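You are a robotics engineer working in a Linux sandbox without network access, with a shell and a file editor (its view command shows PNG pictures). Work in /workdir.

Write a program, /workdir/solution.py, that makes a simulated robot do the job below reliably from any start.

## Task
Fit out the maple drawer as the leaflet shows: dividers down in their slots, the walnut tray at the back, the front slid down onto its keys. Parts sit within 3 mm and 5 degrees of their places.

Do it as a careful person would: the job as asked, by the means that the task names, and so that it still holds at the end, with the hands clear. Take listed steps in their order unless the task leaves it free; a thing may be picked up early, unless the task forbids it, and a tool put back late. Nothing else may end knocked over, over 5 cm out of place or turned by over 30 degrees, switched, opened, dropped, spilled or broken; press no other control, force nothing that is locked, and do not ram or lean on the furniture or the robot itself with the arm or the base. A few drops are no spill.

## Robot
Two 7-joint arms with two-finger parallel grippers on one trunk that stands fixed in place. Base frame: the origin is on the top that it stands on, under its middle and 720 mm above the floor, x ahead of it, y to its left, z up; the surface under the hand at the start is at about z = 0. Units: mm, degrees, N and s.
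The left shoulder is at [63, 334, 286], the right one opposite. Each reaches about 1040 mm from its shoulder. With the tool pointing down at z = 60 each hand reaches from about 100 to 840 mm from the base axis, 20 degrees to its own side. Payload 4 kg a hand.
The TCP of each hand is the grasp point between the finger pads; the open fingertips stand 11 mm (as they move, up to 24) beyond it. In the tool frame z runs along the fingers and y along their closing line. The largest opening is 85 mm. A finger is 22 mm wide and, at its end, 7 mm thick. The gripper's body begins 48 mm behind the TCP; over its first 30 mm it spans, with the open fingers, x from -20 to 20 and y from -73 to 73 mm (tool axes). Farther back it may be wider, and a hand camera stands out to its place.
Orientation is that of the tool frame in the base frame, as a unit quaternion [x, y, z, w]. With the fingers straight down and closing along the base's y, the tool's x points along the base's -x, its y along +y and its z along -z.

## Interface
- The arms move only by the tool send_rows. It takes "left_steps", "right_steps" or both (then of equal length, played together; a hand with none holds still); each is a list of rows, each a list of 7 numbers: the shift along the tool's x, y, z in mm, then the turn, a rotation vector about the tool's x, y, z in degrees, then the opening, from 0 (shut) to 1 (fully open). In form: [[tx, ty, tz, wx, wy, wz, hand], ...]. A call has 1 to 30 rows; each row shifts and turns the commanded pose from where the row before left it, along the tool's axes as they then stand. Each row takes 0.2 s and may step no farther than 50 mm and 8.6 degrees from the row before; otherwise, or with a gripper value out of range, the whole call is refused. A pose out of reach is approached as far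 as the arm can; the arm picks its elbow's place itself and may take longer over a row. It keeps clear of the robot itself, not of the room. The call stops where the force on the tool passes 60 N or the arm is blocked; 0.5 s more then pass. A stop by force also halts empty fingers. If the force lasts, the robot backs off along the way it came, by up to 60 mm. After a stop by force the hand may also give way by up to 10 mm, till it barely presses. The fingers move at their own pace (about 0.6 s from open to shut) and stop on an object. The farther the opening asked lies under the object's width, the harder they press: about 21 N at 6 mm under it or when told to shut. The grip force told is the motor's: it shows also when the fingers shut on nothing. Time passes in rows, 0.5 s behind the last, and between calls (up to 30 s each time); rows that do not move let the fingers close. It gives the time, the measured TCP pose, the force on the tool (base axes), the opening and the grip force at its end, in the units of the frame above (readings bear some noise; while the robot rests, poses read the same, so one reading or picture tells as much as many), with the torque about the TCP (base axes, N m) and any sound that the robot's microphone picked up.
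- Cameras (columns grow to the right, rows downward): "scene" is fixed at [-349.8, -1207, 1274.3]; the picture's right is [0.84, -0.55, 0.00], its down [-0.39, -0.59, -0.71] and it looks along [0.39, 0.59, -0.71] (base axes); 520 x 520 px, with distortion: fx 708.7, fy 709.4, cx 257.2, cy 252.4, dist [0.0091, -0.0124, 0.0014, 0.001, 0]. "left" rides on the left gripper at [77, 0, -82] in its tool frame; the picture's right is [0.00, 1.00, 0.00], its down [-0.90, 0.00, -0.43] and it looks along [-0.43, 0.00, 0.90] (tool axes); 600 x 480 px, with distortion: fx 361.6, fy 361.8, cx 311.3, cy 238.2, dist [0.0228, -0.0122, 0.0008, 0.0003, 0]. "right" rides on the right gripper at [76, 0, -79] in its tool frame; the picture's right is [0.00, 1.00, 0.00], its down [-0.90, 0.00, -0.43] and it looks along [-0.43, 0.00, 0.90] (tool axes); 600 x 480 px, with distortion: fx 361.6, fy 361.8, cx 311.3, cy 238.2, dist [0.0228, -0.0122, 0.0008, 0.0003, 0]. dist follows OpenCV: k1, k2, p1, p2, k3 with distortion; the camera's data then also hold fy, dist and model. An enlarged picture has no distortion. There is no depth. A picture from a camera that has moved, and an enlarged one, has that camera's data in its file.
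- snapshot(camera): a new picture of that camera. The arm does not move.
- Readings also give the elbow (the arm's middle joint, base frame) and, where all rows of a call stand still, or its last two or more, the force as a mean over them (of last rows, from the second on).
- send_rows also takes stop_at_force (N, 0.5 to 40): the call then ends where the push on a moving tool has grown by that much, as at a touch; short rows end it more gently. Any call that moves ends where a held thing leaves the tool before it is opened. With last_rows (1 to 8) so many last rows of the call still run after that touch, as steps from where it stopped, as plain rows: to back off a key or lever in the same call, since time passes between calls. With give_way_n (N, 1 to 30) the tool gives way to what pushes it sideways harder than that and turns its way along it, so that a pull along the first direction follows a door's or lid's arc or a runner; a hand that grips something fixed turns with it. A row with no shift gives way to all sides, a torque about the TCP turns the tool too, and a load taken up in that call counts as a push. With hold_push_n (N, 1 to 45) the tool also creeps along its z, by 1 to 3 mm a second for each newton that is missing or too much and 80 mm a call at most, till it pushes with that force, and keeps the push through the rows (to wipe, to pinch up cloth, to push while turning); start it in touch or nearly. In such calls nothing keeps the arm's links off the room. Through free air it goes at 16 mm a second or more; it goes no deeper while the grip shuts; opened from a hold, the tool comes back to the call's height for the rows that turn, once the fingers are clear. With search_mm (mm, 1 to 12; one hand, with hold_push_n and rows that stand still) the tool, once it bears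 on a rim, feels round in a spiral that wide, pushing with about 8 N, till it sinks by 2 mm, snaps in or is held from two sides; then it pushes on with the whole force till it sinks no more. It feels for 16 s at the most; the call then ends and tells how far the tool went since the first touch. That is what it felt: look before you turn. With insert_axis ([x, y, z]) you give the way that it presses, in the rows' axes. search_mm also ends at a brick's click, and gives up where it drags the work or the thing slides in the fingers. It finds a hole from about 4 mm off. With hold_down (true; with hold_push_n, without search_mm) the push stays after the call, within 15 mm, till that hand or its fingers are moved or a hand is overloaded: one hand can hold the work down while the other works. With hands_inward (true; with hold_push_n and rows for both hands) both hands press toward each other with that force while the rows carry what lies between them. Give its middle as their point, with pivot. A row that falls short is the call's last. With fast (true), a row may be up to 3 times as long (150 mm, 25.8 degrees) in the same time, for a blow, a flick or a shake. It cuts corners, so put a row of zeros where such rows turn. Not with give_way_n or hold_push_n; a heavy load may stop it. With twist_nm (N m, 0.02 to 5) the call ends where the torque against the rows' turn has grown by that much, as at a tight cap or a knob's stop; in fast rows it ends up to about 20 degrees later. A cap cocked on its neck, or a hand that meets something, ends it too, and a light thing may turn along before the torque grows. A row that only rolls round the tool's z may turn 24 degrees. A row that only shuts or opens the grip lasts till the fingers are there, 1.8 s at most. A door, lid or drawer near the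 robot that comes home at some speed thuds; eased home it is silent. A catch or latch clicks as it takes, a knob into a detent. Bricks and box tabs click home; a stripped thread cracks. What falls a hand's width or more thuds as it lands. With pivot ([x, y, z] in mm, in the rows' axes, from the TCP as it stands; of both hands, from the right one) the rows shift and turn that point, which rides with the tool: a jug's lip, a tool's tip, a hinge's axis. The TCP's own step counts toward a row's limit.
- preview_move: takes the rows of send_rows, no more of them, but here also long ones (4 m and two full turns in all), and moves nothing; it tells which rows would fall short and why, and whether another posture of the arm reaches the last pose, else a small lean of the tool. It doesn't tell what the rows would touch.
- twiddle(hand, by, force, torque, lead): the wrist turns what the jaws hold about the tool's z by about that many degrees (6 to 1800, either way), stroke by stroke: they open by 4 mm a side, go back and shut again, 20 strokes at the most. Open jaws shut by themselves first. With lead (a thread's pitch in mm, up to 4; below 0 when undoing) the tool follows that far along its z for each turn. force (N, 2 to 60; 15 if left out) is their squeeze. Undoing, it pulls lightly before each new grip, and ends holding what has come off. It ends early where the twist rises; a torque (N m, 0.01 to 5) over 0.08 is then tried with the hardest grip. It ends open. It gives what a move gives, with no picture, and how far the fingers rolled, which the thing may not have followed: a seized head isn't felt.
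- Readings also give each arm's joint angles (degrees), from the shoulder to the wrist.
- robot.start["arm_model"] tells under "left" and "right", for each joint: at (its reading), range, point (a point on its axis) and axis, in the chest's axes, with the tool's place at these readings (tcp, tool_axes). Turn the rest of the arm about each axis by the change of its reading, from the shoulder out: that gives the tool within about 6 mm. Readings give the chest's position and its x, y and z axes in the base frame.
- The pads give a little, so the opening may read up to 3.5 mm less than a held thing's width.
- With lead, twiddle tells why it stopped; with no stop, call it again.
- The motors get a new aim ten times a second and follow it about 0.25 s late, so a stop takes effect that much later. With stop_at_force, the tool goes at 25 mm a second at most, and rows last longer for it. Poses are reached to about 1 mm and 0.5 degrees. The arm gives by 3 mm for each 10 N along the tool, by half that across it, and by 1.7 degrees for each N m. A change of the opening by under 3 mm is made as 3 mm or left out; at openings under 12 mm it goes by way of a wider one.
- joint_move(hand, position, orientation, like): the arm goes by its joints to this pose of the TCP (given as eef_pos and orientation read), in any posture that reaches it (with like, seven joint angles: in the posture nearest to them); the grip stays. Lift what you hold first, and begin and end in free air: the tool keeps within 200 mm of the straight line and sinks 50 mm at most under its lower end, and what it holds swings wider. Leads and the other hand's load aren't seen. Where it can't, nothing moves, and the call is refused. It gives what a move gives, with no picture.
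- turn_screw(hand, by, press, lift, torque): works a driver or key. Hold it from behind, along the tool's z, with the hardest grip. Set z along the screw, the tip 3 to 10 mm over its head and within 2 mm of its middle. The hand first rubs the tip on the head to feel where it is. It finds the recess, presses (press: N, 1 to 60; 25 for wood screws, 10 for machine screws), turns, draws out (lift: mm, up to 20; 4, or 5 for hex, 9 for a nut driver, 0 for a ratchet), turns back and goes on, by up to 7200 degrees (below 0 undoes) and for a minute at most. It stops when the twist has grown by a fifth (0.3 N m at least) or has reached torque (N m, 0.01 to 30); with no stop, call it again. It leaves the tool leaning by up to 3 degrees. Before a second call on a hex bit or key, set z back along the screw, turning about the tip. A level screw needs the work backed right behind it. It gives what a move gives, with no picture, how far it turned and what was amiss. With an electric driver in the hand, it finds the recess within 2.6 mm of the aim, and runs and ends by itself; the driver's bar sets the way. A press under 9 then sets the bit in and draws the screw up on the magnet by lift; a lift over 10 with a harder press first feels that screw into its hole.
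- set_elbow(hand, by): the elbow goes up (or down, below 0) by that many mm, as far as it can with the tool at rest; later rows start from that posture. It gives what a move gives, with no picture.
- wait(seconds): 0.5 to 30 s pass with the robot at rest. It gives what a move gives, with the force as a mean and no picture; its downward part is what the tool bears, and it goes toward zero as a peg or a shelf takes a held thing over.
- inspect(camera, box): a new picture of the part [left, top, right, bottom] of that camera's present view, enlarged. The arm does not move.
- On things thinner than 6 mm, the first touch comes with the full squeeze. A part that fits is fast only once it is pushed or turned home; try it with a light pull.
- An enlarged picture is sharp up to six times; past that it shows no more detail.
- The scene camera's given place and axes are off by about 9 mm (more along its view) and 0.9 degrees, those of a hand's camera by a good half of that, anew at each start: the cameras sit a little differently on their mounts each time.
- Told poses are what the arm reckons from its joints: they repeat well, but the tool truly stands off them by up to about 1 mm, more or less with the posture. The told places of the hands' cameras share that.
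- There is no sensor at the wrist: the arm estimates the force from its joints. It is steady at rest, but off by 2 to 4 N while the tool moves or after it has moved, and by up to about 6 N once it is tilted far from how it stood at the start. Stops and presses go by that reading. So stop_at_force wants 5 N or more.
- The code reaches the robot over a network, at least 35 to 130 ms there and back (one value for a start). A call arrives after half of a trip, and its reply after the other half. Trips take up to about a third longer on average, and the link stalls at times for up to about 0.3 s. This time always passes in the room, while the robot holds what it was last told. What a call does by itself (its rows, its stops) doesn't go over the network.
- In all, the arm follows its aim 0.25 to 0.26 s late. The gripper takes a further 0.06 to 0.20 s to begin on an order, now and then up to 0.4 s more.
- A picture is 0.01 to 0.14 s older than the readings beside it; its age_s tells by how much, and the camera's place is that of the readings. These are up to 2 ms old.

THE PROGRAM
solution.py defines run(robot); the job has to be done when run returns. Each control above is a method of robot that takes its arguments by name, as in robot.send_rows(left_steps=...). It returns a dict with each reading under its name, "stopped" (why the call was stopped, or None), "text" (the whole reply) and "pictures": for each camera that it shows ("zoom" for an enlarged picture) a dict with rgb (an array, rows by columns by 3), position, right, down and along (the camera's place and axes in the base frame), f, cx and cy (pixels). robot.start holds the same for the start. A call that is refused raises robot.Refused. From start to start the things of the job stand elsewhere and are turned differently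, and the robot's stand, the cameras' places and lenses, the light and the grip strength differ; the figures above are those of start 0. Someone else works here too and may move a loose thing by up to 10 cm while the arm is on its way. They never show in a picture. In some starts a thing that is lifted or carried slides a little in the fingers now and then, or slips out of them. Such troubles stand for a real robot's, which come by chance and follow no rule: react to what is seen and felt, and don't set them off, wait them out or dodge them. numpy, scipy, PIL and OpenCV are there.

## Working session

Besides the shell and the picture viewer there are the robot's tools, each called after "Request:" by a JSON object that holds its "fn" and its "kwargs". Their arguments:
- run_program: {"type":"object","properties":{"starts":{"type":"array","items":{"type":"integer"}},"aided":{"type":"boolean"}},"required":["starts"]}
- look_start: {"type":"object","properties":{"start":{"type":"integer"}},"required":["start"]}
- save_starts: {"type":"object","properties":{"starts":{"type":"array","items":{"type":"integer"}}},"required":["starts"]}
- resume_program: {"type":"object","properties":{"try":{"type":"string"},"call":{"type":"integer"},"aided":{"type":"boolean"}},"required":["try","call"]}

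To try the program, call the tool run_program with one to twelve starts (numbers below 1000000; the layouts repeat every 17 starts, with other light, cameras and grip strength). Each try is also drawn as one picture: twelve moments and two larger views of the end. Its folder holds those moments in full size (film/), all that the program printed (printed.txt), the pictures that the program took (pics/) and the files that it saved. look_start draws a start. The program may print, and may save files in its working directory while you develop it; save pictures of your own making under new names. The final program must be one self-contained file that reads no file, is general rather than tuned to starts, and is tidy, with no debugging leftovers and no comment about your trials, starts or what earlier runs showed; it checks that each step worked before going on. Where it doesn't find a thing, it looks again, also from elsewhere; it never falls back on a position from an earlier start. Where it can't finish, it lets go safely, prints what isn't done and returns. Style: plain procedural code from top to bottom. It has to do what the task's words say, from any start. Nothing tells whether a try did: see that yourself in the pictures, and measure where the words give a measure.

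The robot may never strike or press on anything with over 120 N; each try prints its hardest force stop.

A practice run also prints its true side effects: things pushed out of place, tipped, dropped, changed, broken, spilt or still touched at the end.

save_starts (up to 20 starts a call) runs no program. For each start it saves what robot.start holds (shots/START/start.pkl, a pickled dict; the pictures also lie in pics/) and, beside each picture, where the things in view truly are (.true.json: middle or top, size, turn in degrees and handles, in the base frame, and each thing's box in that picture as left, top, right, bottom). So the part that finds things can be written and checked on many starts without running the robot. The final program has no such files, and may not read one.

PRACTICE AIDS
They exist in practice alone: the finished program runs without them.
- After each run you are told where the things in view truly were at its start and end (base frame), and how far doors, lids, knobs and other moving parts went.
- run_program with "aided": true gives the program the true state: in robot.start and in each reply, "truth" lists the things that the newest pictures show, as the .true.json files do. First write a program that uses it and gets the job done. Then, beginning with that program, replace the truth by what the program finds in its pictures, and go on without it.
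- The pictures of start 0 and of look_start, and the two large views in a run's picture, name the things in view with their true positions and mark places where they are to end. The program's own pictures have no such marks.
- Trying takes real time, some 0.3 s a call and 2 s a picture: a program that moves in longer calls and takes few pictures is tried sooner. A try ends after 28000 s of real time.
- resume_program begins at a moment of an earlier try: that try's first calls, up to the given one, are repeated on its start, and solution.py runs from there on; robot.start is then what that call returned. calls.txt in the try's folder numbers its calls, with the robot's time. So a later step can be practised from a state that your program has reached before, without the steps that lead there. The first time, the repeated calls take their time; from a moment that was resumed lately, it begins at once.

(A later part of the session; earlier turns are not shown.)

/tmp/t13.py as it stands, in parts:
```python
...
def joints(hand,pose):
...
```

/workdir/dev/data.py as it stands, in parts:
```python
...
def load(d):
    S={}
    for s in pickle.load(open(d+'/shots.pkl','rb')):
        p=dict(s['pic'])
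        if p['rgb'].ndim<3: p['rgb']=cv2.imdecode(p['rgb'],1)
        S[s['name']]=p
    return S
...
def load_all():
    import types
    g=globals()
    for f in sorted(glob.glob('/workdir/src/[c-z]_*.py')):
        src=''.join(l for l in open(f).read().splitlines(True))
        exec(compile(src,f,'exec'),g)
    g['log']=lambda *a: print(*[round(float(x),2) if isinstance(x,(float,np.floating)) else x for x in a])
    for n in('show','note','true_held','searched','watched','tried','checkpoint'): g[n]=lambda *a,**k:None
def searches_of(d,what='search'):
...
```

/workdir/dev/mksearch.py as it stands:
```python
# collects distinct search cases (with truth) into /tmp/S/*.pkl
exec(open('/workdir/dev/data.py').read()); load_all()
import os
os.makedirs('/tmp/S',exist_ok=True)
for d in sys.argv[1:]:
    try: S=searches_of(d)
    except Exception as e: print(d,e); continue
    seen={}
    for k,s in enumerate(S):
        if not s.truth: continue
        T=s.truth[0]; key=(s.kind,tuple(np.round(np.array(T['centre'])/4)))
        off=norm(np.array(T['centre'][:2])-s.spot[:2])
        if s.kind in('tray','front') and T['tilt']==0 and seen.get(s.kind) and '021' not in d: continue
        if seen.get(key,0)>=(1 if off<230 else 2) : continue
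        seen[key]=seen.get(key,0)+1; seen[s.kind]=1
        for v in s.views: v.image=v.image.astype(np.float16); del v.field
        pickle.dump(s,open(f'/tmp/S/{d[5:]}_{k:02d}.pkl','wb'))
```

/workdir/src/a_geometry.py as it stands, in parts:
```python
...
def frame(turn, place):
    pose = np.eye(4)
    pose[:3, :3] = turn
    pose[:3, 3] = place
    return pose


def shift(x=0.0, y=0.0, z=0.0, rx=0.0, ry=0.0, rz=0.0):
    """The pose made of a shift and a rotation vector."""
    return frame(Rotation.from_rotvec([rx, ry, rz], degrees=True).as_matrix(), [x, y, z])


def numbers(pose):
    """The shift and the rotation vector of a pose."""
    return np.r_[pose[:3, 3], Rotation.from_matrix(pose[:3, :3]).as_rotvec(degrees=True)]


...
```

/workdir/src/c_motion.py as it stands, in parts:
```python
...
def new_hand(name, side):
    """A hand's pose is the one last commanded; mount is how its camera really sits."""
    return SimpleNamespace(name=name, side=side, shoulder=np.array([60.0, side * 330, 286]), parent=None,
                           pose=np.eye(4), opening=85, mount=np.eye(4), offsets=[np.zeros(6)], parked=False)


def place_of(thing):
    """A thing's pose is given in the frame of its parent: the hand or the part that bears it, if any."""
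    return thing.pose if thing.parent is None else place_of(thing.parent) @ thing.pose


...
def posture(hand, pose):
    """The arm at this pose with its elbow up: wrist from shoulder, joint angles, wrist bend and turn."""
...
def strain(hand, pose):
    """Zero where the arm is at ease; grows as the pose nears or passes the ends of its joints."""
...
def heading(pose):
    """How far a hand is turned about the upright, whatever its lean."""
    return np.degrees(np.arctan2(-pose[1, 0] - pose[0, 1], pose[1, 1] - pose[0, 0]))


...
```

```bash
cd /workdir; cat dev/build.py; cat dev/data.py | head -60; ls dev; cat > /tmp/t40.py <<'E'
import pickle, numpy as np
src=''.join(open(f'src/{n}.py').read() for n in ('a_geometry','b_vision','c_motion'))
src='\n'.join(l for l in src.split('\n') if not l.endswith('#dev'))
exec(src)
c=pickle.load(open('runs/022_start12/calls.pkl','rb'))
left,right=new_hand('left',1),new_hand('right',-1); left.other,right.other=right,left
for k in (256,257):
    print(k,c[k][0],[ (a,len(b)) for a,b in c[k][1].items() if hasattr(b,'__len__')], c[k][2]['left_joint angles'])
k=257 if 'left_steps' in c[257][1] else 256
r=c[k-1][2]
p=frame(Rotation.from_quat(r['left_orientation']).as_matrix(), r['left_eef_pos'])
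for row in c[k][1]['left_steps']:
    p=p@shift(*row[:6]); print(p[:3,3].round(), round(heading(p)), posture(left,p).joints.round(), round(strain(left,p)))
E
python3 /tmp/t40.py; grep -h -B1 "unwind\|REFUSED joint" runs/0[12]*/log.txt | grep -v "^--" | cut -c1-200 | grep -c unwind; for f in runs/01[5-9]*/log.txt runs/02*/log.txt; do grep -h -B1 "unwind\|REFUSED joint" $f | grep travel | cut -c1-120; done | head -60
```

```text
# usage: build.py [final] [extra.py] [NAME=python-expr] [resume=runs/xxx:call]
import sys,glob,pickle,base64,zlib
src=''.join(open(f).read() for f in sorted(glob.glob('/workdir/src/[a-z]_*.py')))
if 'final' in sys.argv:
    src=''.join(l for l in src.splitlines(True) if not l.rstrip().endswith('#dev')).replace('         take_stock','        take_stock').replace('         unwind(job, hand)\n    try','        unwind(job, hand)\n    try')
else:
    for a in sys.argv[1:]:
        if a.startswith('resume='):
            d,n=a[7:].split(':'); pts=pickle.load(open(d+'/notes.pkl','rb'))[1]
            if int(n) not in pts: sys.exit(f'checkpoints: {sorted(pts)}')
            src+=f'\nSTATE={base64.b64encode(zlib.compress(pts[int(n)]))!r}\nSTATE_CALL={n}\n'
        elif '=' in a: src+='\n'+a+'\n'
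        else: src+='\n'+open(a).read()
    src+=open('/workdir/dev/wrap.py').read()
compile(src,'solution.py','exec')
open('/workdir/solution.py','w').write(src); print(len(src.splitlines()),'lines')
import sys,pickle,json,glob,time,numpy as np,cv2
np.set_printoptions(precision=2,suppress=True,linewidth=200)
for f in sorted(glob.glob('/workdir/src/[ab]_*.py')): exec(compile(open(f).read(),f,'exec'))
def truth_of(k):
    T={}
    for f in glob.glob(f'/workdir/shots/{k%17}/pics/*.true.json'):
        for t in json.load(open(f))['things']: T[(t['name'],tuple(t['centre']))]=t
    return list(T.values())
def kind_of(n):
    for k in('box','tray','long','cross','middle','side','slat','front','leaflet'):
        if k in n: return k
def true_pose(t):
    k=kind_of(t['name']); P=shift(*t['centre'][:2],t['foot_top_z'][1],rz=t['yaw'])
    return P@shift(y={"box":3,"front":12}.get(k,0))
def load(d):
    S={}
    for s in pickle.load(open(d+'/shots.pkl','rb')):
        p=dict(s['pic'])
        if p['rgb'].ndim<3: p['rgb']=cv2.imdecode(p['rgb'],1)
        S[s['name']]=p
    return S
def draw(view,items,sc=1.5):
    im=np.clip(view.image**2-8,0,255).astype(np.uint8)[:,:,::-1]
    im=cv2.resize(im,None,fx=sc,fy=sc,interpolation=cv2.INTER_CUBIC)
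    for shape,pose,*o in items:
        pts,_=in_sight(view,shape,pose,o[0] if o else ())
        for u in pixels(view,carry(inv(view.eye)@pose,pts)):
            cv2.circle(im,tuple(int(round(v*16)) for v in (u+.5)*sc-.5),12,(255,0,0),-1,cv2.LINE_AA,4)
    return im
def mont(ims,name,cols=2):
    ims=[cv2.resize(i,ims[0].shape[1::-1]) for i in ims]
    while len(ims)%cols: ims.append(ims[0]*0)
    cv2.imwrite(name,np.vstack([np.hstack(ims[i:i+cols]) for i in range(0,len(ims),cols)]))
def calls_of(d):
    C=pickle.load(open(d+'/calls.pkl','rb'))
    return C
def pic_of(C,n):
    p=dict(list(C[n][2]['pictures'].values())[0]); p['rgb']=cv2.imdecode(p['rgb'],1); return p
def load_all():
    import types
    g=globals()
    for f in sorted(glob.glob('/workdir/src/[c-z]_*.py')):
        src=''.join(l for l in open(f).read().splitlines(True))
        exec(compile(src,f,'exec'),g)
    g['log']=lambda *a: print(*[round(float(x),2) if isinstance(x,(float,np.floating)) else x for x in a])
    for n in('show','note','true_held','searched','watched','tried','checkpoint'): g[n]=lambda *a,**k:None
def searches_of(d,what='search'):
    C=calls_of(d); out=[]
    for tag,slim,kind,spot,pose,score,ts,job in pickle.load(open(d+'/notes.pkl','rb'))[0]:
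        if tag!=what: continue
        views=[]
        for n,eye,blockers in slim:
            c=next(i for i,c in enumerate(C) if isinstance(c[2],dict) and c[2].get('n')==n)
            v=make_view(pic_of(C,c)); v.told=v.eye; v.eye=eye; v.blockers=blockers; v.n=n; views.append(v)
        job=pickle.loads(job)
        for t in job.things: t.shape=SHAPES[t.kind]
        job.racks=[(RACKS[k].blocks,p) for k,(b,p) in zip((1,0),job.racks)]
        out.append(SimpleNamespace(views=views,kind=kind,spot=spot,pose=pose,score=score,truth=ts,job=job,run=d))
    return out
brief.sh
build.py
data.py
ed.py
evalsearch.py
fit0.py
lib0.py
lib1.py
mksearch.py
mkwatch.py
mont.py
wrap.py
256 send_rows [('right_steps', 23)] [-3.0, 15.5, -23.3, 126.3, -67.2, 39.3, -132.1]
257 send_rows [('left_steps', 21)] [106.0, 61.6, 114.9, 126.1, -82.1, 86.0, -175.3]
[367.  21. 238.] -12 [  17.   14.    0.  127.  -71.   45. -129.] 0
[367.  21. 238.] -12 [  17.   14.    0.  127.  -71.   45. -129.] 0
[363.  14. 233.] -5 [  23.   11.    0.  129.  -73.   36. -137.] 0
[359.   7. 228.] 2 [  29.    9.    0.  130.  -71.   28. -149.] 1
[355.  -0. 224.] 8 [  36.    8.    0.  129.  -62.   20. -169.] 15
[350.  -7. 219.] 15 [ 43.   8.   0. 128. -40.  15. 159.] 4
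[346. -15. 214.] 22 [ 48.   9.   0. 125. -12.  15. 121.] 0
[342. -22. 209.] 28 [ 52.  11.   0. 122.   5.  20.  95.] 0
[338. -29. 204.] 35 [ 56.  13.   0. 119.  12.  25.  79.] 0
[334. -36. 199.] 42 [ 58.  15.   0. 115.  14.  31.  70.] 0
[330. -43. 194.] 48 [ 59.  18.   0. 111.  13.  36.  63.] 0
[325. -51. 189.] 55 [ 60.  20.   0. 108.  11.  40.  57.] 0
[321. -58. 184.] 62 [ 60.  22.   0. 104.   9.  44.  52.] 0
[317. -65. 180.] 69 [ 60.  25.   0. 101.   6.  47.  48.] 0
[313. -72. 175.] 75 [59. 26.  0. 99.  3. 49. 44.] 0
[309. -79. 170.] 82 [59. 28.  0. 97. -0. 50. 40.] 0
[304. -86. 165.] 89 [58. 29.  0. 96. -4. 51. 36.] 0
[304. -86. 165.] 89 [58. 29.  0. 96. -4. 51. 36.] 0
[304. -86. 154.] 89 [58. 30.  0. 97. -4. 49. 36.] 0
[304. -86. 154.] 89 [58. 30.  0. 97. -4. 49. 36.] 0
[304. -86. 154.] 89 [58. 30.  0. 97. -4. 49. 36.] 0
472
[2] travel left [200. 570. 290.] -75 True [-33.7, 25.1, 61.3, 99.2, -25.3, 101.7, -3.5]
[18] travel right [ 340. -528.  272.] 60 True [23.6, 12.8, 71.4, 106.6, -12.7, 69.7, -68.6]
[143] travel left [200. 570. 290.] -76 True [57.0, -30.9, 111.7, 98.7, 3.9, 90.4, -52.1]
[167] travel right [ 240. -514.  160.] 90 True [16.0, 11.9, 72.4, 132.9, -16.3, 44.6, -22.1]
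[225] travel right [ 326. -514.  159.] -90 True [-71.8, 20.6, -46.9, 119.5, 20.2, 47.8, 103.2]
[249] travel right [ 308. -436.  147.] -176 True [15.9, 14.3, 45.0, 128.4, -10.6, 46.0, 39.7]
[349] travel right [ 374. -203.  275.] -71 True [64.8, 7.2, 49.0, 106.6, -5.8, 68.6, 94.7]
[359] travel right [403. -16. 217.] 0 True [-43.7, 95.2, -78.3, 118.7, 168.7, -20.5, 17.7]
[372] travel right [403. -18. 215.] -1 True [-44.4, 93.2, -77.9, 120.2, 168.0, -18.7, 16.9]
[385] travel right [405. -17. 215.] 2 True [-43.5, 92.2, -77.5, 117.5, 168.4, -22.9, 17.1]
[390] travel left [339.  -2. 347.] 5 True [10.9, 30.0, -62.7, 75.2, 21.8, 90.9, 104.4]
[411] travel left [200. 570. 290.] -76 True [-28.0, 30.1, 72.7, 99.2, -28.2, 105.1, 3.4]
[2] travel left [200. 570. 290.] -75 True [-30.4, 27.3, 67.3, 99.4, -26.8, 103.1, -0.3]
[15] travel right [ 490. -420.  490.] 180 True [13.4, 23.6, 51.6, 48.3, -20.5, 115.0, 26.8]
[32] travel right [ 200. -570.  290.] 67 True [-32.4, 25.4, 66.8, 101.4, -28.4, 101.7, -6.4]
[43] travel left [ 354. -161.  330.] 33 True [42.4, 44.4, -47.2, 46.6, 31.2, 98.4, 71.8]
[59] travel left [291. 232. 275.] 71 True [107.4, -21.8, 63.6, 119.0, 20.2, 72.4, 56.8]
[106] travel left [304.  96. 161.] 0 True [3.6, 25.2, -53.0, 117.2, 26.3, 50.1, 108.8]
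[153] travel left [304. 186. 171.] 180 True [71.5, 10.0, 47.4, 127.9, -10.0, 45.5, -17.2]
[178] travel left [200. 570. 290.] -76 True [-40.1, 21.3, 49.8, 99.4, -22.6, 98.9, -8.5]
[188] travel right [ 308. -161.  159.] -88 True [-8.2, 19.2, -52.8, 124.1, 21.7, 46.1, 33.5]
[206] travel right [ 191. -517.  160.] 90 True [-11.6, 6.3, 52.6, 134.3, -9.9, 46.7, -18.7]
[215] travel right [335. -66. 154.] -88 True [12.7, 32.0, -49.6, 107.5, 31.9, 59.1, 15.1]
[267] travel right [ 333. -368.  275.] -102 True [79.4, -18.0, 71.0, 116.3, 18.1, 70.6, 62.5]
[387] travel right [ 200. -570.  290.] 67 True [-28.9, 29.8, 76.3, 101.8, -30.9, 105.2, -0.8]
[25] travel right [ 316. -260.  275.] -79 True [82.0, -10.1, 59.0, 117.4, 9.4, 68.0, 74.0]
[53] travel left [429. 444. 275.] 110 True [21.9, 15.7, 50.7, 99.5, -12.9, 70.7, 101.9]
[154] travel left [200. 570. 290.] -77 True [-28.4, 31.7, 73.7, 99.2, -28.3, 105.9, 6.1]
[323] travel left [203. -33. 209.] 85 True [28.1, 27.2, -57.2, 104.7, 26.0, 61.6, 0.2]
[367] travel left [200. 570. 290.] -77 False [56.8, -67.9, 28.2, 131.9, 30.0, 88.4, 175.2]
[3] travel right [480. -90. 490.] 180 False [175.5, -35.4, 99.9, 48.6, 40.2, 117.6, -27.0]
[36] travel right [ 371. -270.  275.] -83 True [117.4, -21.6, 87.4, 110.4, 22.9, 72.3, 59.8]
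[41] travel right [ 200. -570.  290.] 69 True [-43.8, 20.1, 47.0, 100.4, -24.1, 97.6, -13.9]
[66] travel left [400. 418. 275.] 108 True [34.5, 11.1, 59.3, 105.5, -10.5, 69.0, 100.4]
[167] travel left [200. 570. 290.] -73 True [-34.6, 23.9, 60.7, 100.3, -25.7, 100.6, -5.7]
[177] travel right [325. -41. 160.] -94 True [11.6, 37.6, -58.4, 104.4, 37.0, 64.4, 0.9]
[194] travel right [ 240. -421.  158.] 90 True [3.0, 8.7, 53.2, 135.4, -20.7, 53.2, -24.8]
[219] travel right [ 326. -414.  159.] -90 True [-67.3, 19.1, -60.2, 126.9, 22.8, 45.8, 82.2]
[324] travel right [ 200. -570.  290.] 70 True [-29.3, 27.7, 72.6, 101.2, -28.8, 103.8, -1.5]
[351] travel left [200. 570. 290.] -72 True [-37.2, 22.8, 55.6, 99.7, -25.0, 99.6, -8.3]
[13] travel right [ 490. -420.  490.] 180 True [11.1, 22.8, 45.5, 47.7, -17.5, 114.5, 24.5]
[52] travel left [360. 333. 275.] 94 True [70.2, -1.1, 71.6, 113.2, 1.0, 67.0, 86.6]
[56] travel left [357. 150. 160.] -180 True [75.7, 24.6, 59.9, 118.7, -27.3, 52.1, -0.6]
[145] travel right [ 283. -417.  166.] 90 True [14.7, 5.1, 46.3, 133.5, -11.5, 46.0, -50.3]
[190] travel right [ 326. -415.  160.] -90 True [-75.0, 25.6, -74.0, 127.1, 32.5, 50.1, 70.2]
[2] travel left [200. 570. 290.] -75 True [-42.4, 21.0, 46.6, 99.2, -22.4, 98.2, -10.4]
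[17] travel right [ 341. -478.  272.] 60 True [24.5, 4.3, 57.2, 110.5, -3.9, 67.2, -86.0]
[55] travel left [352. 368. 275.] 101 True [44.5, -0.8, 52.6, 113.4, 0.7, 67.1, 86.7]
[123] travel left [356. 234. 160.] 180 True [54.5, 15.2, 45.3, 124.5, -15.3, 45.8, 0.5]
[170] travel right [ 240. -467.  159.] 90 True [7.3, 6.5, 54.9, 134.8, -11.7, 46.1, -33.8]
[194] travel right [ 326. -465.  159.] -90 True [-81.6, 30.6, -75.0, 123.7, 37.4, 54.1, 74.4]
[299] travel right [ 200. -570.  290.] 70 True [-39.3, 21.7, 53.2, 100.2, -24.9, 98.8, -11.2]
[312] travel right [374.  -1. 371.] -8 True [10.2, 37.2, -75.2, 67.5, 35.5, 100.6, 96.2]
[317] travel right [ 200. -570.  290.] 70 True [-31.3, 26.6, 68.2, 101.0, -28.3, 102.3, -3.6]
[324] travel right [367.   5. 373.] 173 True [17.3, 27.1, -61.6, 73.5, 33.8, 93.1, -82.0]
[2] travel left [200. 570. 290.] -75 True [-34.4, 24.6, 60.1, 99.3, -25.1, 101.4, -4.4]
[18] travel right [ 340. -527.  271.] 60 True [14.4, 9.1, 57.9, 106.7, -8.5, 68.5, -74.2]
[103] travel left [200. 570. 290.] -76 True [-40.9, 21.2, 47.8, 98.5, -22.4, 99.0, -10.0]
[107] travel right [354.  94. 160.] 0 True [21.4, 54.4, -69.6, 83.4, 51.2, 77.6, 86.0]
[116] travel right [ 375. -230.  155.] 172 True [57.8, 19.5, 51.8, 121.5, -20.7, 48.4, -1.8]
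```

```bash
cd /workdir; python3 -c "import numpy,scipy,cv2;print(numpy.__version__,scipy.__version__,cv2.__version__)"; cat dev/ed.py; cat /tmp/t32.py; grep -n "DROP\|nudge\|SEARCH\|LIES\|grip\|=====" runs/022_start2/log.txt | cut -c1-170 | sed -n 10,90p
```

```text
2.3.5 1.16.1 4.12.0
def sub(f,a,b):
    f='/workdir/src/'+f; s=open(f).read(); assert s.count(a)==1,(f,a,s.count(a)); open(f,'w').write(s.replace(a,b))
def cut(f,a,b,new):
    """replace from marker a up to (not including) marker b; b=None: to the end"""
    f='/workdir/src/'+f; s=open(f).read(); i=s.index(a); j=len(s) if b is None else s.index(b,i+1); open(f,'w').write(s[:i]+new+s[j:])
exec(open('/workdir/dev/data.py').read()); load_all()
job,_,views=pickle.load(open('/tmp/c105.pkl','rb')); o=obstacles(job)+job.racks
spot=np.array([450,-200,40]); t=time.time()
P,sc=locate_anyhow(views,SHAPES['slat'],spot,shift(*spot,rz=-100),o,o+[TABLE],[]); print(numbers(P),sc,time.time()-t)
th=new_thing(job,'slat',P)
for h in job.hands: h.pose=tool_pose(350,h.side*570,290,0)
tray=job.things[8]
t=time.time();print(choose_grip(job,job.hands,th,tray,both_ways(shift(-65.8,rz=90))) is not None,time.time()-t)
travel=lambda *a:False
t=time.time();nudge(job,th);print(time.time()-t)
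for P in (shift(155,-271,3,rz=162),shift(200,-470,3,rz=30),shift(161,244,3,rz=141),shift(231,-308,3,rz=73),shift(420,-212,3,rz=-4)):
    th.pose=P@shift(rx=90)@shift(z=14); th.lost=False; print('--',P[:2,3])
    t=time.time(); choose_grip(job,job.hands,th,tray,both_ways(shift(-65.8,rz=90))); print(round(time.time()-t,1)); nudge(job,th); print(round(time.time()-t,1))
140:[179] grip middle right fit -11/-11 w 6.0 [ -0.   0.  14.   8.  -0. 180.] room 4.5 turn 48
160:[205] ===== side
161:[205] grip side right fit -12/-12 w 6.0 [ -0.   0.  20.  23.  -0. 178.] room 3.9 turn 18
183:[234] ===== side
184:[234] grip side right fit -20/-20 w 6.0 [-0.  0. 20.  0. -0.  0.] room 4.5 turn 107
192:[242] DROPPED side [ 297.75 -135.27  165.12]
199:[252] SEARCH side 0.51 [ 250.9  -322.69    0.68    0.08 -125.74  126.33]
200:[252] LIES [331.0, -358.0, 3.0] 8.0 tilt 90 found [ 251. -303.    1.] tilt 90 WRONG
207:[261] SEARCH side 0.7 [ 333.56 -378.79    1.81   90.16    6.06    5.12]
208:[261] LIES [331.0, -358.0, 3.0] 8.0 tilt 90 found [ 331. -359.    2.] tilt 90 OK
209:[261] hold: nudge [-80.   0.   0.] -23 -0.97
212:[266] nudged [-80.79  -1.18  -3.05] [4.8, -1.3, 6.7]
218:[275] SEARCH side 0.73 [ 278.43 -380.28    2.49   90.12    5.74    5.57]
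219:[275] LIES [276.0, -360.0, 3.0] 8.0 tilt 90 found [ 276. -360.    3.] tilt 90 OK
220:[275] hold: nudge [-30.   0.   0.] -23 -0.97
223:[280] nudged [-29.02   0.6   -3.38] [5.0, 0.4, 6.3]
229:[289] SEARCH side 0.73 [ 256.28 -380.87    2.13   90.11    6.07    5.18]
230:[289] LIES [254.0, -360.0, 3.0] 7.0 tilt 90 found [ 254. -361.    2.] tilt 90 OK
231:[289] hold: nudge [-15.   0.   0.] -23 -0.97
234:[294] nudged [-13.87  -1.5   -3.39] [5.8, -1.0, 6.3]
240:[303] SEARCH side 0.75 [ 245.26 -380.96    1.64   90.76    6.01    5.37]
241:[303] LIES [243.0, -361.0, 3.0] 7.0 tilt 90 found [ 243. -361.    2.] tilt 91 OK
242:[303] hold: nudge [-15.   0.   0.] -22 -0.97
245:[308] nudged [-14.48  -0.38  -3.15] [3.7, -0.7, 7.0]
251:[317] SEARCH side 0.73 [ 235.88 -381.19    2.37   90.25    5.83    5.5 ]
252:[317] LIES [234.0, -361.0, 3.0] 8.0 tilt 90 found [ 233. -361.    3.] tilt 90 OK
253:[317] hold: nudge [15.  0.  0.] -23 -0.97
256:[322] nudged [15.09 -1.6  -3.38] [-2.2, -2.4, 7.5]
262:[331] SEARCH side 0.74 [ 246.42 -380.71    1.8    90.7     5.93    5.48]
263:[331] LIES [244.0, -360.0, 3.0] 8.0 tilt 90 found [ 244. -361.    2.] tilt 91 OK
264:[331] hold: nudge [-15.   0.   0.] -22 -0.97
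267:[336] nudged [-13.49  -0.08  -3.21] [5.2, -1.7, 6.3]
273:[345] SEARCH side 0.75 [ 234.79 -380.7     1.6    91.1     6.02    5.37]
274:[345] LIES [233.0, -360.0, 3.0] 7.0 tilt 90 found [ 232. -361.    2.] tilt 91 OK
275:[345] hold: nudge [15.  0.  0.] -23 -0.97
278:[350] nudged [14.75 -0.66 -3.39] [-3.2, -2.7, 7.4]
284:[359] SEARCH side 0.74 [ 245.01 -380.28    2.13   90.61    5.88    5.38]
285:[359] LIES [243.0, -360.0, 3.0] 7.0 tilt 90 found [ 243. -360.    2.] tilt 91 OK
286:[359] hold: nudge [-15.   0.   0.] -22 -0.97
289:[364] nudged [-13.82  -0.44  -3.23] [4.8, -1.4, 7.5]
295:[373] SEARCH side 0.75 [ 235.05 -380.64    1.5    90.75    5.96    5.46]
296:[373] LIES [233.0, -360.0, 3.0] 7.0 tilt 90 found [ 233. -361.    2.] tilt 91 OK
297:[373] hold: nudge [15.  0.  0.] -23 -0.97
300:[378] nudged [15.6  -0.94 -3.34] [-2.2, -0.8, 7.3]
306:[387] SEARCH side 0.74 [ 245.57 -379.49    2.13   90.72    6.14    5.37]
307:[387] LIES [243.0, -359.0, 3.0] 8.0 tilt 90 found [ 243. -360.    2.] tilt 91 OK
308:[387] hold: nudge [-15.   0.   0.] -22 -0.97
311:[392] nudged [-14.67   1.7   -3.15] [5.7, 0.1, 6.6]
317:[401] SEARCH side 0.0 [0. 0. 0. 0. 0. 0.]
318:[401] LIES [232.0, -360.0, 3.0] 8.0 tilt 90 found [  0.   0. -20.] tilt 0 WRONG
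325:[409] SEARCH side 0.35 [ 232.7  -380.67    1.94   10.13 -139.01 -107.82]
326:[409] LIES [232.0, -360.0, 3.0] 8.0 tilt 90 found [ 235. -400.    7.] tilt 104 WRONG
332:[418] SEARCH side 0.36 [ 316.3  -448.83    2.59  101.16    1.06   -0.74]
333:[418] LIES [232.0, -360.0, 3.0] 8.0 tilt 90 found [ 316. -429.    6.] tilt 101 WRONG
340:[426] SEARCH side 0.4 [ 349.48 -245.85   18.07 -169.31    2.64  -20.96]
341:[426] LIES [232.0, -360.0, 3.0] 8.0 tilt 90 found [ 345. -249.   37.] tilt 163 WRONG
349:[436] SEARCH side 0.34 [ 234.07 -380.03    2.66 -113.61   -7.57    4.37]
350:[436] LIES [232.0, -360.0, 3.0] 8.0 tilt 90 found [ 236. -398.   11.] tilt 114 WRONG
351:[436] hold: nudge [  60.   -103.92    0.  ] -17 -0.87
353:[439] nudged [ 0.  0. -6.] [2.7, -1.2, 0.7]
359:[448] SEARCH side 0.41 [ 287.32 -446.46    2.42   91.23    2.32    0.4 ]
360:[448] LIES [232.0, -360.0, 3.0] 8.0 tilt 90 found [ 287. -426.    3.] tilt 91 WRONG
366:[456] SEARCH side 0.46 [ 283.64 -246.34   12.   -141.1     4.96    2.73]
367:[456] LIES [232.0, -360.0, 3.0] 8.0 tilt 90 found [ 284. -259.   28.] tilt 141 WRONG
374:[464] SEARCH side 0.34 [ 235.06 -380.59    2.18 -118.03   -7.94    4.1 ]
375:[464] LIES [232.0, -360.0, 3.0] 8.0 tilt 90 found [ 237. -398.   12.] tilt 118 WRONG
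381:[473] SEARCH side 0.47 [ 314.03 -447.91    5.22   86.86   -5.59    0.56]
382:[473] LIES [232.0, -360.0, 3.0] 8.0 tilt 90 found [ 315. -428.    4.] tilt 87 WRONG
388:[481] SEARCH side 0.38 [ 282.15 -448.23    5.46   93.06   -0.18    1.74]
389:[481] LIES [232.0, -360.0, 3.0] 8.0 tilt 90 found [ 282. -428.    7.] tilt 93 WRONG
390:[481] hold: nudge [  -0. -120.    0.] -14 -0.87
392:[484] nudged [ 0.  0. -6.] [1.5, -2.1, 3.6]
399:[495] SEARCH side 0.0 [0. 0. 0. 0. 0. 0.]
400:[495] LIES [232.0, -360.0, 3.0] 8.0 tilt 90 found [  0.   0. -20.] tilt 0 WRONG
406:[503] SEARCH side 0.46 [ 317.02 -408.51    1.54  -87.85    2.24   -0.26]
407:[503] LIES [232.0, -360.0, 3.0] 8.0 tilt 90 found [ 316. -428.    1.] tilt 88 WRONG
408:[503] hold: nudge [  -0. -120.    0.] -6 -1.0
412:[508] nudged [0.25 0.32 8.37] [1.5, 1.0, -0.4]
418:[517] SEARCH side 0.31 [ 285.41 -409.39   15.33  -73.15   -0.02    0.1 ]
419:[517] LIES [232.0, -360.0, 3.0] 8.0 tilt 90 found [ 285. -429.   10.] tilt 73 WRONG
425:[526] SEARCH side 0.43 [ 277.89 -409.85    3.35  -89.58    1.14    1.84]
```

```bash
cd /workdir; cat dev/wrap.py; cat dev/evalsearch.py; ls runs/022_start2/*search*; ls /tmp/S | wc -l
```

```text
# ======== development wrapper (not part of the final program)
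import os, pickle, traceback, time, base64, zlib
np.set_printoptions(precision=2, suppress=True, linewidth=220, legacy='1.25')
DEV = SimpleNamespace(n=0, calls=[], job=None, file=None, notes=[], points={}, drop=False, rng=np.random.default_rng(globals().get('SEED', 0)), dropped=[])
def log(*a):
    if DEV.file is None: DEV.file = open('log.txt', 'w')
    print(f'[{DEV.n}]', *[round(float(x), 2) if isinstance(x, (float, np.floating)) else x for x in a], file=DEV.file, flush=True)
def _bare(job): return SimpleNamespace(**{k: v for k, v in vars(job).items() if k not in ('robot', 'reply')})
def checkpoint(job): DEV.points[DEV.n] = pickle.dumps(_bare(job))
def resumed(job):
    if 'STATE' in globals():
        old = pickle.loads(zlib.decompress(base64.b64decode(STATE))); old.robot = job.robot; DEV.n = STATE_CALL
        for t in old.things: t.shape = SHAPES[t.kind]
        old.racks = [(RACKS[k].blocks, p) for k, (b, p) in zip((1, 0), old.racks)]
        old.tried = []; old.reply = job.robot.wait(seconds=0.5); job = old
    DEV.job = job
    if 'prepare' in globals(): prepare(job)
    return job
def note(view, hand): view.n = DEV.n; view.mount = hand.mount
def show(view, items, tag='', sc=1.5):
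    im = np.clip(view.image**2-8, 0, 255).astype(np.uint8)[:, :, ::-1]
    im = cv2.resize(im, None, fx=sc, fy=sc, interpolation=cv2.INTER_CUBIC)
    for shape, pose, *o in items:
        pts, _ = in_sight(view, shape, pose, o[0] if o else ())
        for u in pixels(view, carry(inv(view.eye)@pose, pts)):
            cv2.circle(im, tuple(int(round(v*16)) for v in (u+.5)*sc-.5), 14, (255, 0, 0), -1, cv2.LINE_AA, 4)
    cv2.putText(im, f'{view.n} {tag}', (5, 25), 0, .8, (0, 0, 255), 2)
    cv2.imwrite(f'fit{view.n:03d}{tag}.jpg', im)
def _true(kind, near, back=1):
    ts = [t for c in DEV.calls[-back:] if isinstance(c[2], dict) for t in c[2].get('truth', []) if kind in t['name']]
    return min(ts, key=lambda t: norm(np.array(t['centre'])-near)) if ts else None
def _mid(thing, P):
    b = thing.shape.blocks.reshape(-1, 3); return carry(P, (b.min(0)+b.max(0))/2)
def true_held(job, view, thing):
    P = place_of(thing); mid = _mid(thing, P); t = _true(thing.kind, mid)
    if t:
        d = (np.array(t['centre'])-mid)@P[:3, :3]
        log('TRUE' + ('SLIP' if norm(d) > 3 or t['tilt'] > 1 else ''), d.round(1), 'tilt', t['tilt'])
def searched(job, views, thing, spot, pose, score):
    mid = _mid(thing, pose); ts = {tuple(t['centre']): t for c in DEV.calls[-9:] if isinstance(c[2], dict) for t in c[2].get('truth', []) if thing.kind in t['name']}
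    known = [middle_of(t) for t in job.things if t.kind == thing.kind and t is not thing]
    ts = [t for c, t in ts.items() if all(norm(np.array(c)-k) > 5 for k in known)]
    if ts: log('LIES', ts[0]['centre'], ts[0]['yaw'], 'tilt', ts[0]['tilt'], 'found', mid.round(), 'tilt', round(np.degrees(np.arccos(pose[2, 2]))), 'OK' if norm(mid-ts[0]['centre']) < 3.5 else 'WRONG')
    slim = [(v.n, v.eye, v.blockers) for v in views]
    DEV.notes.append(('search', slim, thing.kind, spot, pose, score, ts, pickle.dumps(_bare(job))))
    show(views[1], [(thing.shape, pose, obstacles(job))], 'search')
def watched(job, view, hand, thing):
    P = place_of(thing); t = _true(thing.kind, _mid(thing, P))
    DEV.notes.append(('watch', [(view.n, view.eye, view.blockers)], thing.kind, hand.name, P, told(job, hand, 'opening'), [t] if t else [], pickle.dumps(_bare(job))))
def tried(job, thing):
    if thing.kind in globals().get('DROPS', ()) and not thing.lost and not any(thing is t for t in DEV.dropped):
        DEV.drop = DEV.rng.random() < DROPS[thing.kind]; DEV.dropped.append(thing)
def _slim(r):
    r = dict(r)
    if r.get('pictures'): r['pictures'] = {k: {a: (cv2.imencode('.png', b)[1] if a == 'rgb' else b) for a, b in p.items()} for k, p in r['pictures'].items()}
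    return r
class _Spy:
    def __init__(s, robot):
        s._r = robot; s.start = robot.start; s.Refused = robot.Refused; DEV.calls.append(('start', {}, _slim(robot.start)))
    def __getattr__(s, name):
        def call(**kw):
            if name == 'send_rows' and DEV.drop:
                key = next(k for k in kw if k.endswith('_steps')); rows = [list(r) for r in kw[key]]
                if rows[0][6] == 0 and len(rows) > 8:
                    DEV.drop = False; k = int(DEV.rng.integers(3, max(4, min(16, len(rows)-5)))); rows = rows[:k+5]
                    for r in rows[k:k+3]: r[6] = 0.6
                    rows += [[0]*7]*2
                    r = dict(call(**{key: rows[:30]})); r['stopped'] = 'forced drop'
                    if r[key[:-5]+'opening'] > 2: r = dict(call(**{key: [[0]*7]*2})); r['stopped'] = 'forced drop'
                    return r
            DEV.n += 1
            if DEV.n > globals().get('CAP', 2000): log('END cap'); raise SystemExit
            try: r = getattr(s._r, name)(**kw)
            except s.Refused as e:
                log('REFUSED', name, e); DEV.calls.append((name, kw, str(e))); raise
            DEV.calls.append((name, kw, dict(_slim(r), n=DEV.n)))
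            if r.get('heard'): log('SOUND', r['heard'])
            return r
        return call
_run = run
def run(robot):
    t0 = time.time(); DEV.rng = np.random.default_rng([globals().get('SEED', 0), int(robot.start['pictures']['scene']['rgb'].sum())])
    try: _run(_Spy(robot))
    except SystemExit: pass
    except Exception:
        log(traceback.format_exc()); print(traceback.format_exc()[-300:])
    log('END', round(time.time()-t0), 's real')
    pickle.dump(DEV.calls, open('calls.pkl', 'wb')); pickle.dump((DEV.notes, DEV.points), open('notes.pkl', 'wb'))
# usage: evalsearch.py [glob] : reruns the general finder on stored cases; prints the bad ones
exec(open('/workdir/dev/data.py').read()); load_all()
from multiprocessing import Pool
def mid(kind,P):
    b=SHAPES[kind].blocks.reshape(-1,3); return carry(P,(b.min(0)+b.max(0))/2)
def case(f):
    s=pickle.load(open(f,'rb'))
    for v in s.views: v.image=v.image.astype(np.float32); v.field=edge_field(v.image,.8)
    return s
def one(f):
    s=case(f); t=time.time(); o=obstacles(s.job)+s.job.racks
    P,sc=locate_anyhow(s.views,SHAPES[s.kind],s.spot,shift(*s.spot),o,o+[TABLE],[])
    T=min(s.truth,key=lambda T:norm(mid(s.kind,P)-T['centre'])); tilt=np.degrees(np.arccos(np.clip(P[2,2],-1,1)))
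    ok=norm(mid(s.kind,P)-T['centre'])<3.5
    return ok,sc,f"{f[7:-4]} {s.kind} true {T['centre']} {T['tilt']} off {norm(np.array(T['centre'][:2])-s.spot[:2]):.0f} found {mid(s.kind,P).round()} {tilt:.0f} score {sc:.2f} {'OK' if ok else 'WRONG'} {time.time()-t:.0f}s"
if __name__=='__main__':
    cv2.setNumThreads(1)
    with Pool(2) as p: R=p.map(one,sorted(glob.glob('/tmp/S/'+(sys.argv[1:] or ['*'])[0]+'.pkl')),1)
    for ok,sc,l in R:
        if not ok or sc<.45: print(l)
    print(sum(r[0] for r in R),'of',len(R),'scores',np.percentile([r[1] for r in R if r[0]],[0,10,50,100]))
runs/022_start2/fit248search.jpg
runs/022_start2/fit257search.jpg
runs/022_start2/fit271search.jpg
runs/022_start2/fit285search.jpg
runs/022_start2/fit299search.jpg
runs/022_start2/fit313search.jpg
runs/022_start2/fit327search.jpg
runs/022_start2/fit341search.jpg
runs/022_start2/fit355search.jpg
runs/022_start2/fit369search.jpg
runs/022_start2/fit383search.jpg
runs/022_start2/fit397search.jpg
runs/022_start2/fit405search.jpg
runs/022_start2/fit414search.jpg
runs/022_start2/fit422search.jpg
runs/022_start2/fit430search.jpg
runs/022_start2/fit444search.jpg
runs/022_start2/fit452search.jpg
runs/022_start2/fit460search.jpg
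runs/022_start2/fit469search.jpg
runs/022_start2/fit477search.jpg
runs/022_start2/fit491search.jpg
runs/022_start2/fit499search.jpg
runs/022_start2/fit513search.jpg
runs/022_start2/fit522search.jpg
runs/022_start2/fit530search.jpg
runs/022_start2/fit539search.jpg
runs/022_start2/fit553search.jpg
runs/022_start2/fit561search.jpg
runs/022_start2/fit570search.jpg
runs/022_start2/fit578search.jpg
runs/022_start2/fit594search.jpg
runs/022_start2/fit602search.jpg
runs/022_start2/fit610search.jpg
runs/022_start2/fit619search.jpg
runs/022_start2/fit633search.jpg
runs/022_start2/fit641search.jpg
runs/022_start2/fit650search.jpg
runs/022_start2/fit664search.jpg
runs/022_start2/fit672search.jpg
runs/022_start2/fit682search.jpg
runs/022_start2/fit691search.jpg
runs/022_start2/fit705search.jpg
runs/022_start2/fit713search.jpg
runs/022_start2/fit721search.jpg
runs/022_start2/fit730search.jpg
runs/022_start2/fit738search.jpg
runs/022_start2/fit747search.jpg
59
```

View /workdir/runs/022_start2/fit257search.jpg

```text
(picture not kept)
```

```bash
cd /workdir; cat > /tmp/t41.py <<'E'
exec(open('/workdir/dev/data.py').read()); load_all()
S=searches_of('runs/022_start2')
s=S[1]; job=s.job
pickle.dump(job,open('/tmp/job2.pkl','wb'))
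for t in job.things: print(t.kind,t.seated,t.lost,numbers(place_of(t)).round())
for b,p in job.racks: print(numbers(p).round())
pickle.dump(s.pose,open('/tmp/pose2.pkl','wb'))
E
python3 /tmp/t41.py
```

```text
box False False [349. -47.  84.   0.  -0. -95.]
side True False [317.  49.  47.  -0.  -0.  85.]
middle True False [279. -41.  47.  -0.  -0.  85.]
side False True [ 298. -135.  160.   -0.   -0.  -95.]
slat False False [ 369. -416.   34.   -0.    0.  -90.]
slat False False [ 412. -416.   34.   -0.    0.  -90.]
slat False False [ 455. -417.   34.   -0.    0.  -90.]
tray False False [ 320. -280.   32.   -0.   -0.   -1.]
long True False [353.  -1.  47.   0.  -0.  -5.]
cross True False [412. -53.  47.   0.  -0. -95.]
long True False [345. -93.  47.   0.  -0.  -5.]
cross True False [361. -48.  47.   0.  -0. -95.]
front False False [422. 462. 105.  -0.   0.   0.]
[ 347. -416.   46.   -0.    0.  -90.]
[356. 217.  46.  -0.  -0.  -0.]
```

```bash
cd /workdir; sed -n 313,363p runs/022_start12/log.txt | grep -v travel | cut -c1-170; python3 dev/mksearch.py runs/022_start12 runs/022_start1 runs/022_start5; ls /tmp/S | grep 022
```

```text
[373] DROPPED tray [ 354.04 -129.91  157.85]
[380] unwind [34.4, 17.3, -0.9, 91.6, 0.2, 71.1, 0.2] [35. 17.  0. 92.  0. 71.  0.] [-0.06  0.05 -1.05  0.06 -0.02 -0.19] None
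[386] refit box 0.61 [-0.75  1.08  0.07  0.18 -0.13  0.04]
[386] SEARCH tray 0.17 [ 328.49    2.88    9.41  124.02 -127.11   -3.04]
[386] LIES [366.0, -203.0, 17.0] -2.0 tilt 0 found [329.   3.  26.] tilt 177 WRONG
[395] refit box 0.62 [-0.65  0.07  0.24  0.21 -0.12  0.01]
[395] SEARCH tray 0.31 [ 365.95 -198.06   51.26  -11.13    0.17   -2.45]
[395] LIES [366.0, -203.0, 17.0] -2.0 tilt 0 found [ 366. -201.   35.] tilt 11 WRONG
[403] refit box 0.6 [ 1.82 -0.17 -0.37 -0.29  0.01 -0.07]
[403] SEARCH tray 0.14 [248.88   3.37  56.95  84.88 -87.19 -57.66]
[403] LIES [366.0, -203.0, 17.0] -2.0 tilt 0 found [264.   3.  63.] tilt 113 WRONG
[406] unwind [-74.2, 17.7, 2.7, 98.0, -15.1, 93.5, -24.0] [-76.  18.   0.  98. -15.  93. -25.] [ 0.33 -0.77  1.49  0.1  -0.23 -0.19] None
[411] unwind [29.9, 24.0, -1.0, 81.8, 0.5, 74.2, -0.5] [31. 24.  0. 82. -0. 74. -0.] [ 0.96  0.44 -0.55  0.06  0.   -0.08] None
[417] refit box 0.65 [-2.37 -2.61  0.94 -0.13  0.18  0.28]
[417] SEARCH tray 0.3 [ 327.8     7.38   10.31 -128.55 -125.55   -0.86]
[417] LIES [366.0, -203.0, 17.0] -2.0 tilt 0 found [328.   7.  27.] tilt 179 WRONG
[420] unwind [-74.1, 17.5, 2.5, 97.9, -14.8, 93.7, -24.9] [-76.  18.   0.  98. -15.  93. -25.] [-0.45  0.16 -0.45  0.23 -0.08 -0.18] None
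[427] unwind [0.6, -7.8, -3.3, 125.1, -0.9, 42.7, 1.0] [  4.  -8.   0. 125.  -0.  43.   0.] [-0.21 -1.06 -0.41 -0.03  0.08  0.01] None
[431] SEARCH tray 0.54 [ 367.26 -203.4    31.69   -0.17   -0.15   -2.47]
[431] LIES [366.0, -203.0, 17.0] -2.0 tilt 0 found [ 367. -203.   15.] tilt 0 OK
[439] refit box 0.61 [ 1.56  3.61 -1.04  0.08 -0.07 -0.26]
[439] SEARCH tray 0.49 [ 366.28 -203.96   31.27   -0.25   -0.25   -2.48]
[439] LIES [366.0, -203.0, 17.0] -2.0 tilt 0 found [ 366. -204.   15.] tilt 0 OK
[439] grip tray right fit -20/-19 w 8 [ -0. -48.  20.  -0.  -0. 180.] room 4.5 turn 18
022_start12_00.pkl
022_start12_02.pkl
022_start12_03.pkl
022_start12_09.pkl
022_start12_10.pkl
022_start12_12.pkl
022_start1_00.pkl
022_start1_01.pkl
022_start1_02.pkl
022_start1_03.pkl
022_start1_04.pkl
022_start1_05.pkl
022_start1_06.pkl
022_start1_07.pkl
022_start5_00.pkl
022_start5_02.pkl
022_start5_03.pkl
```

View /workdir/runs/022_start12/fit382search.jpg

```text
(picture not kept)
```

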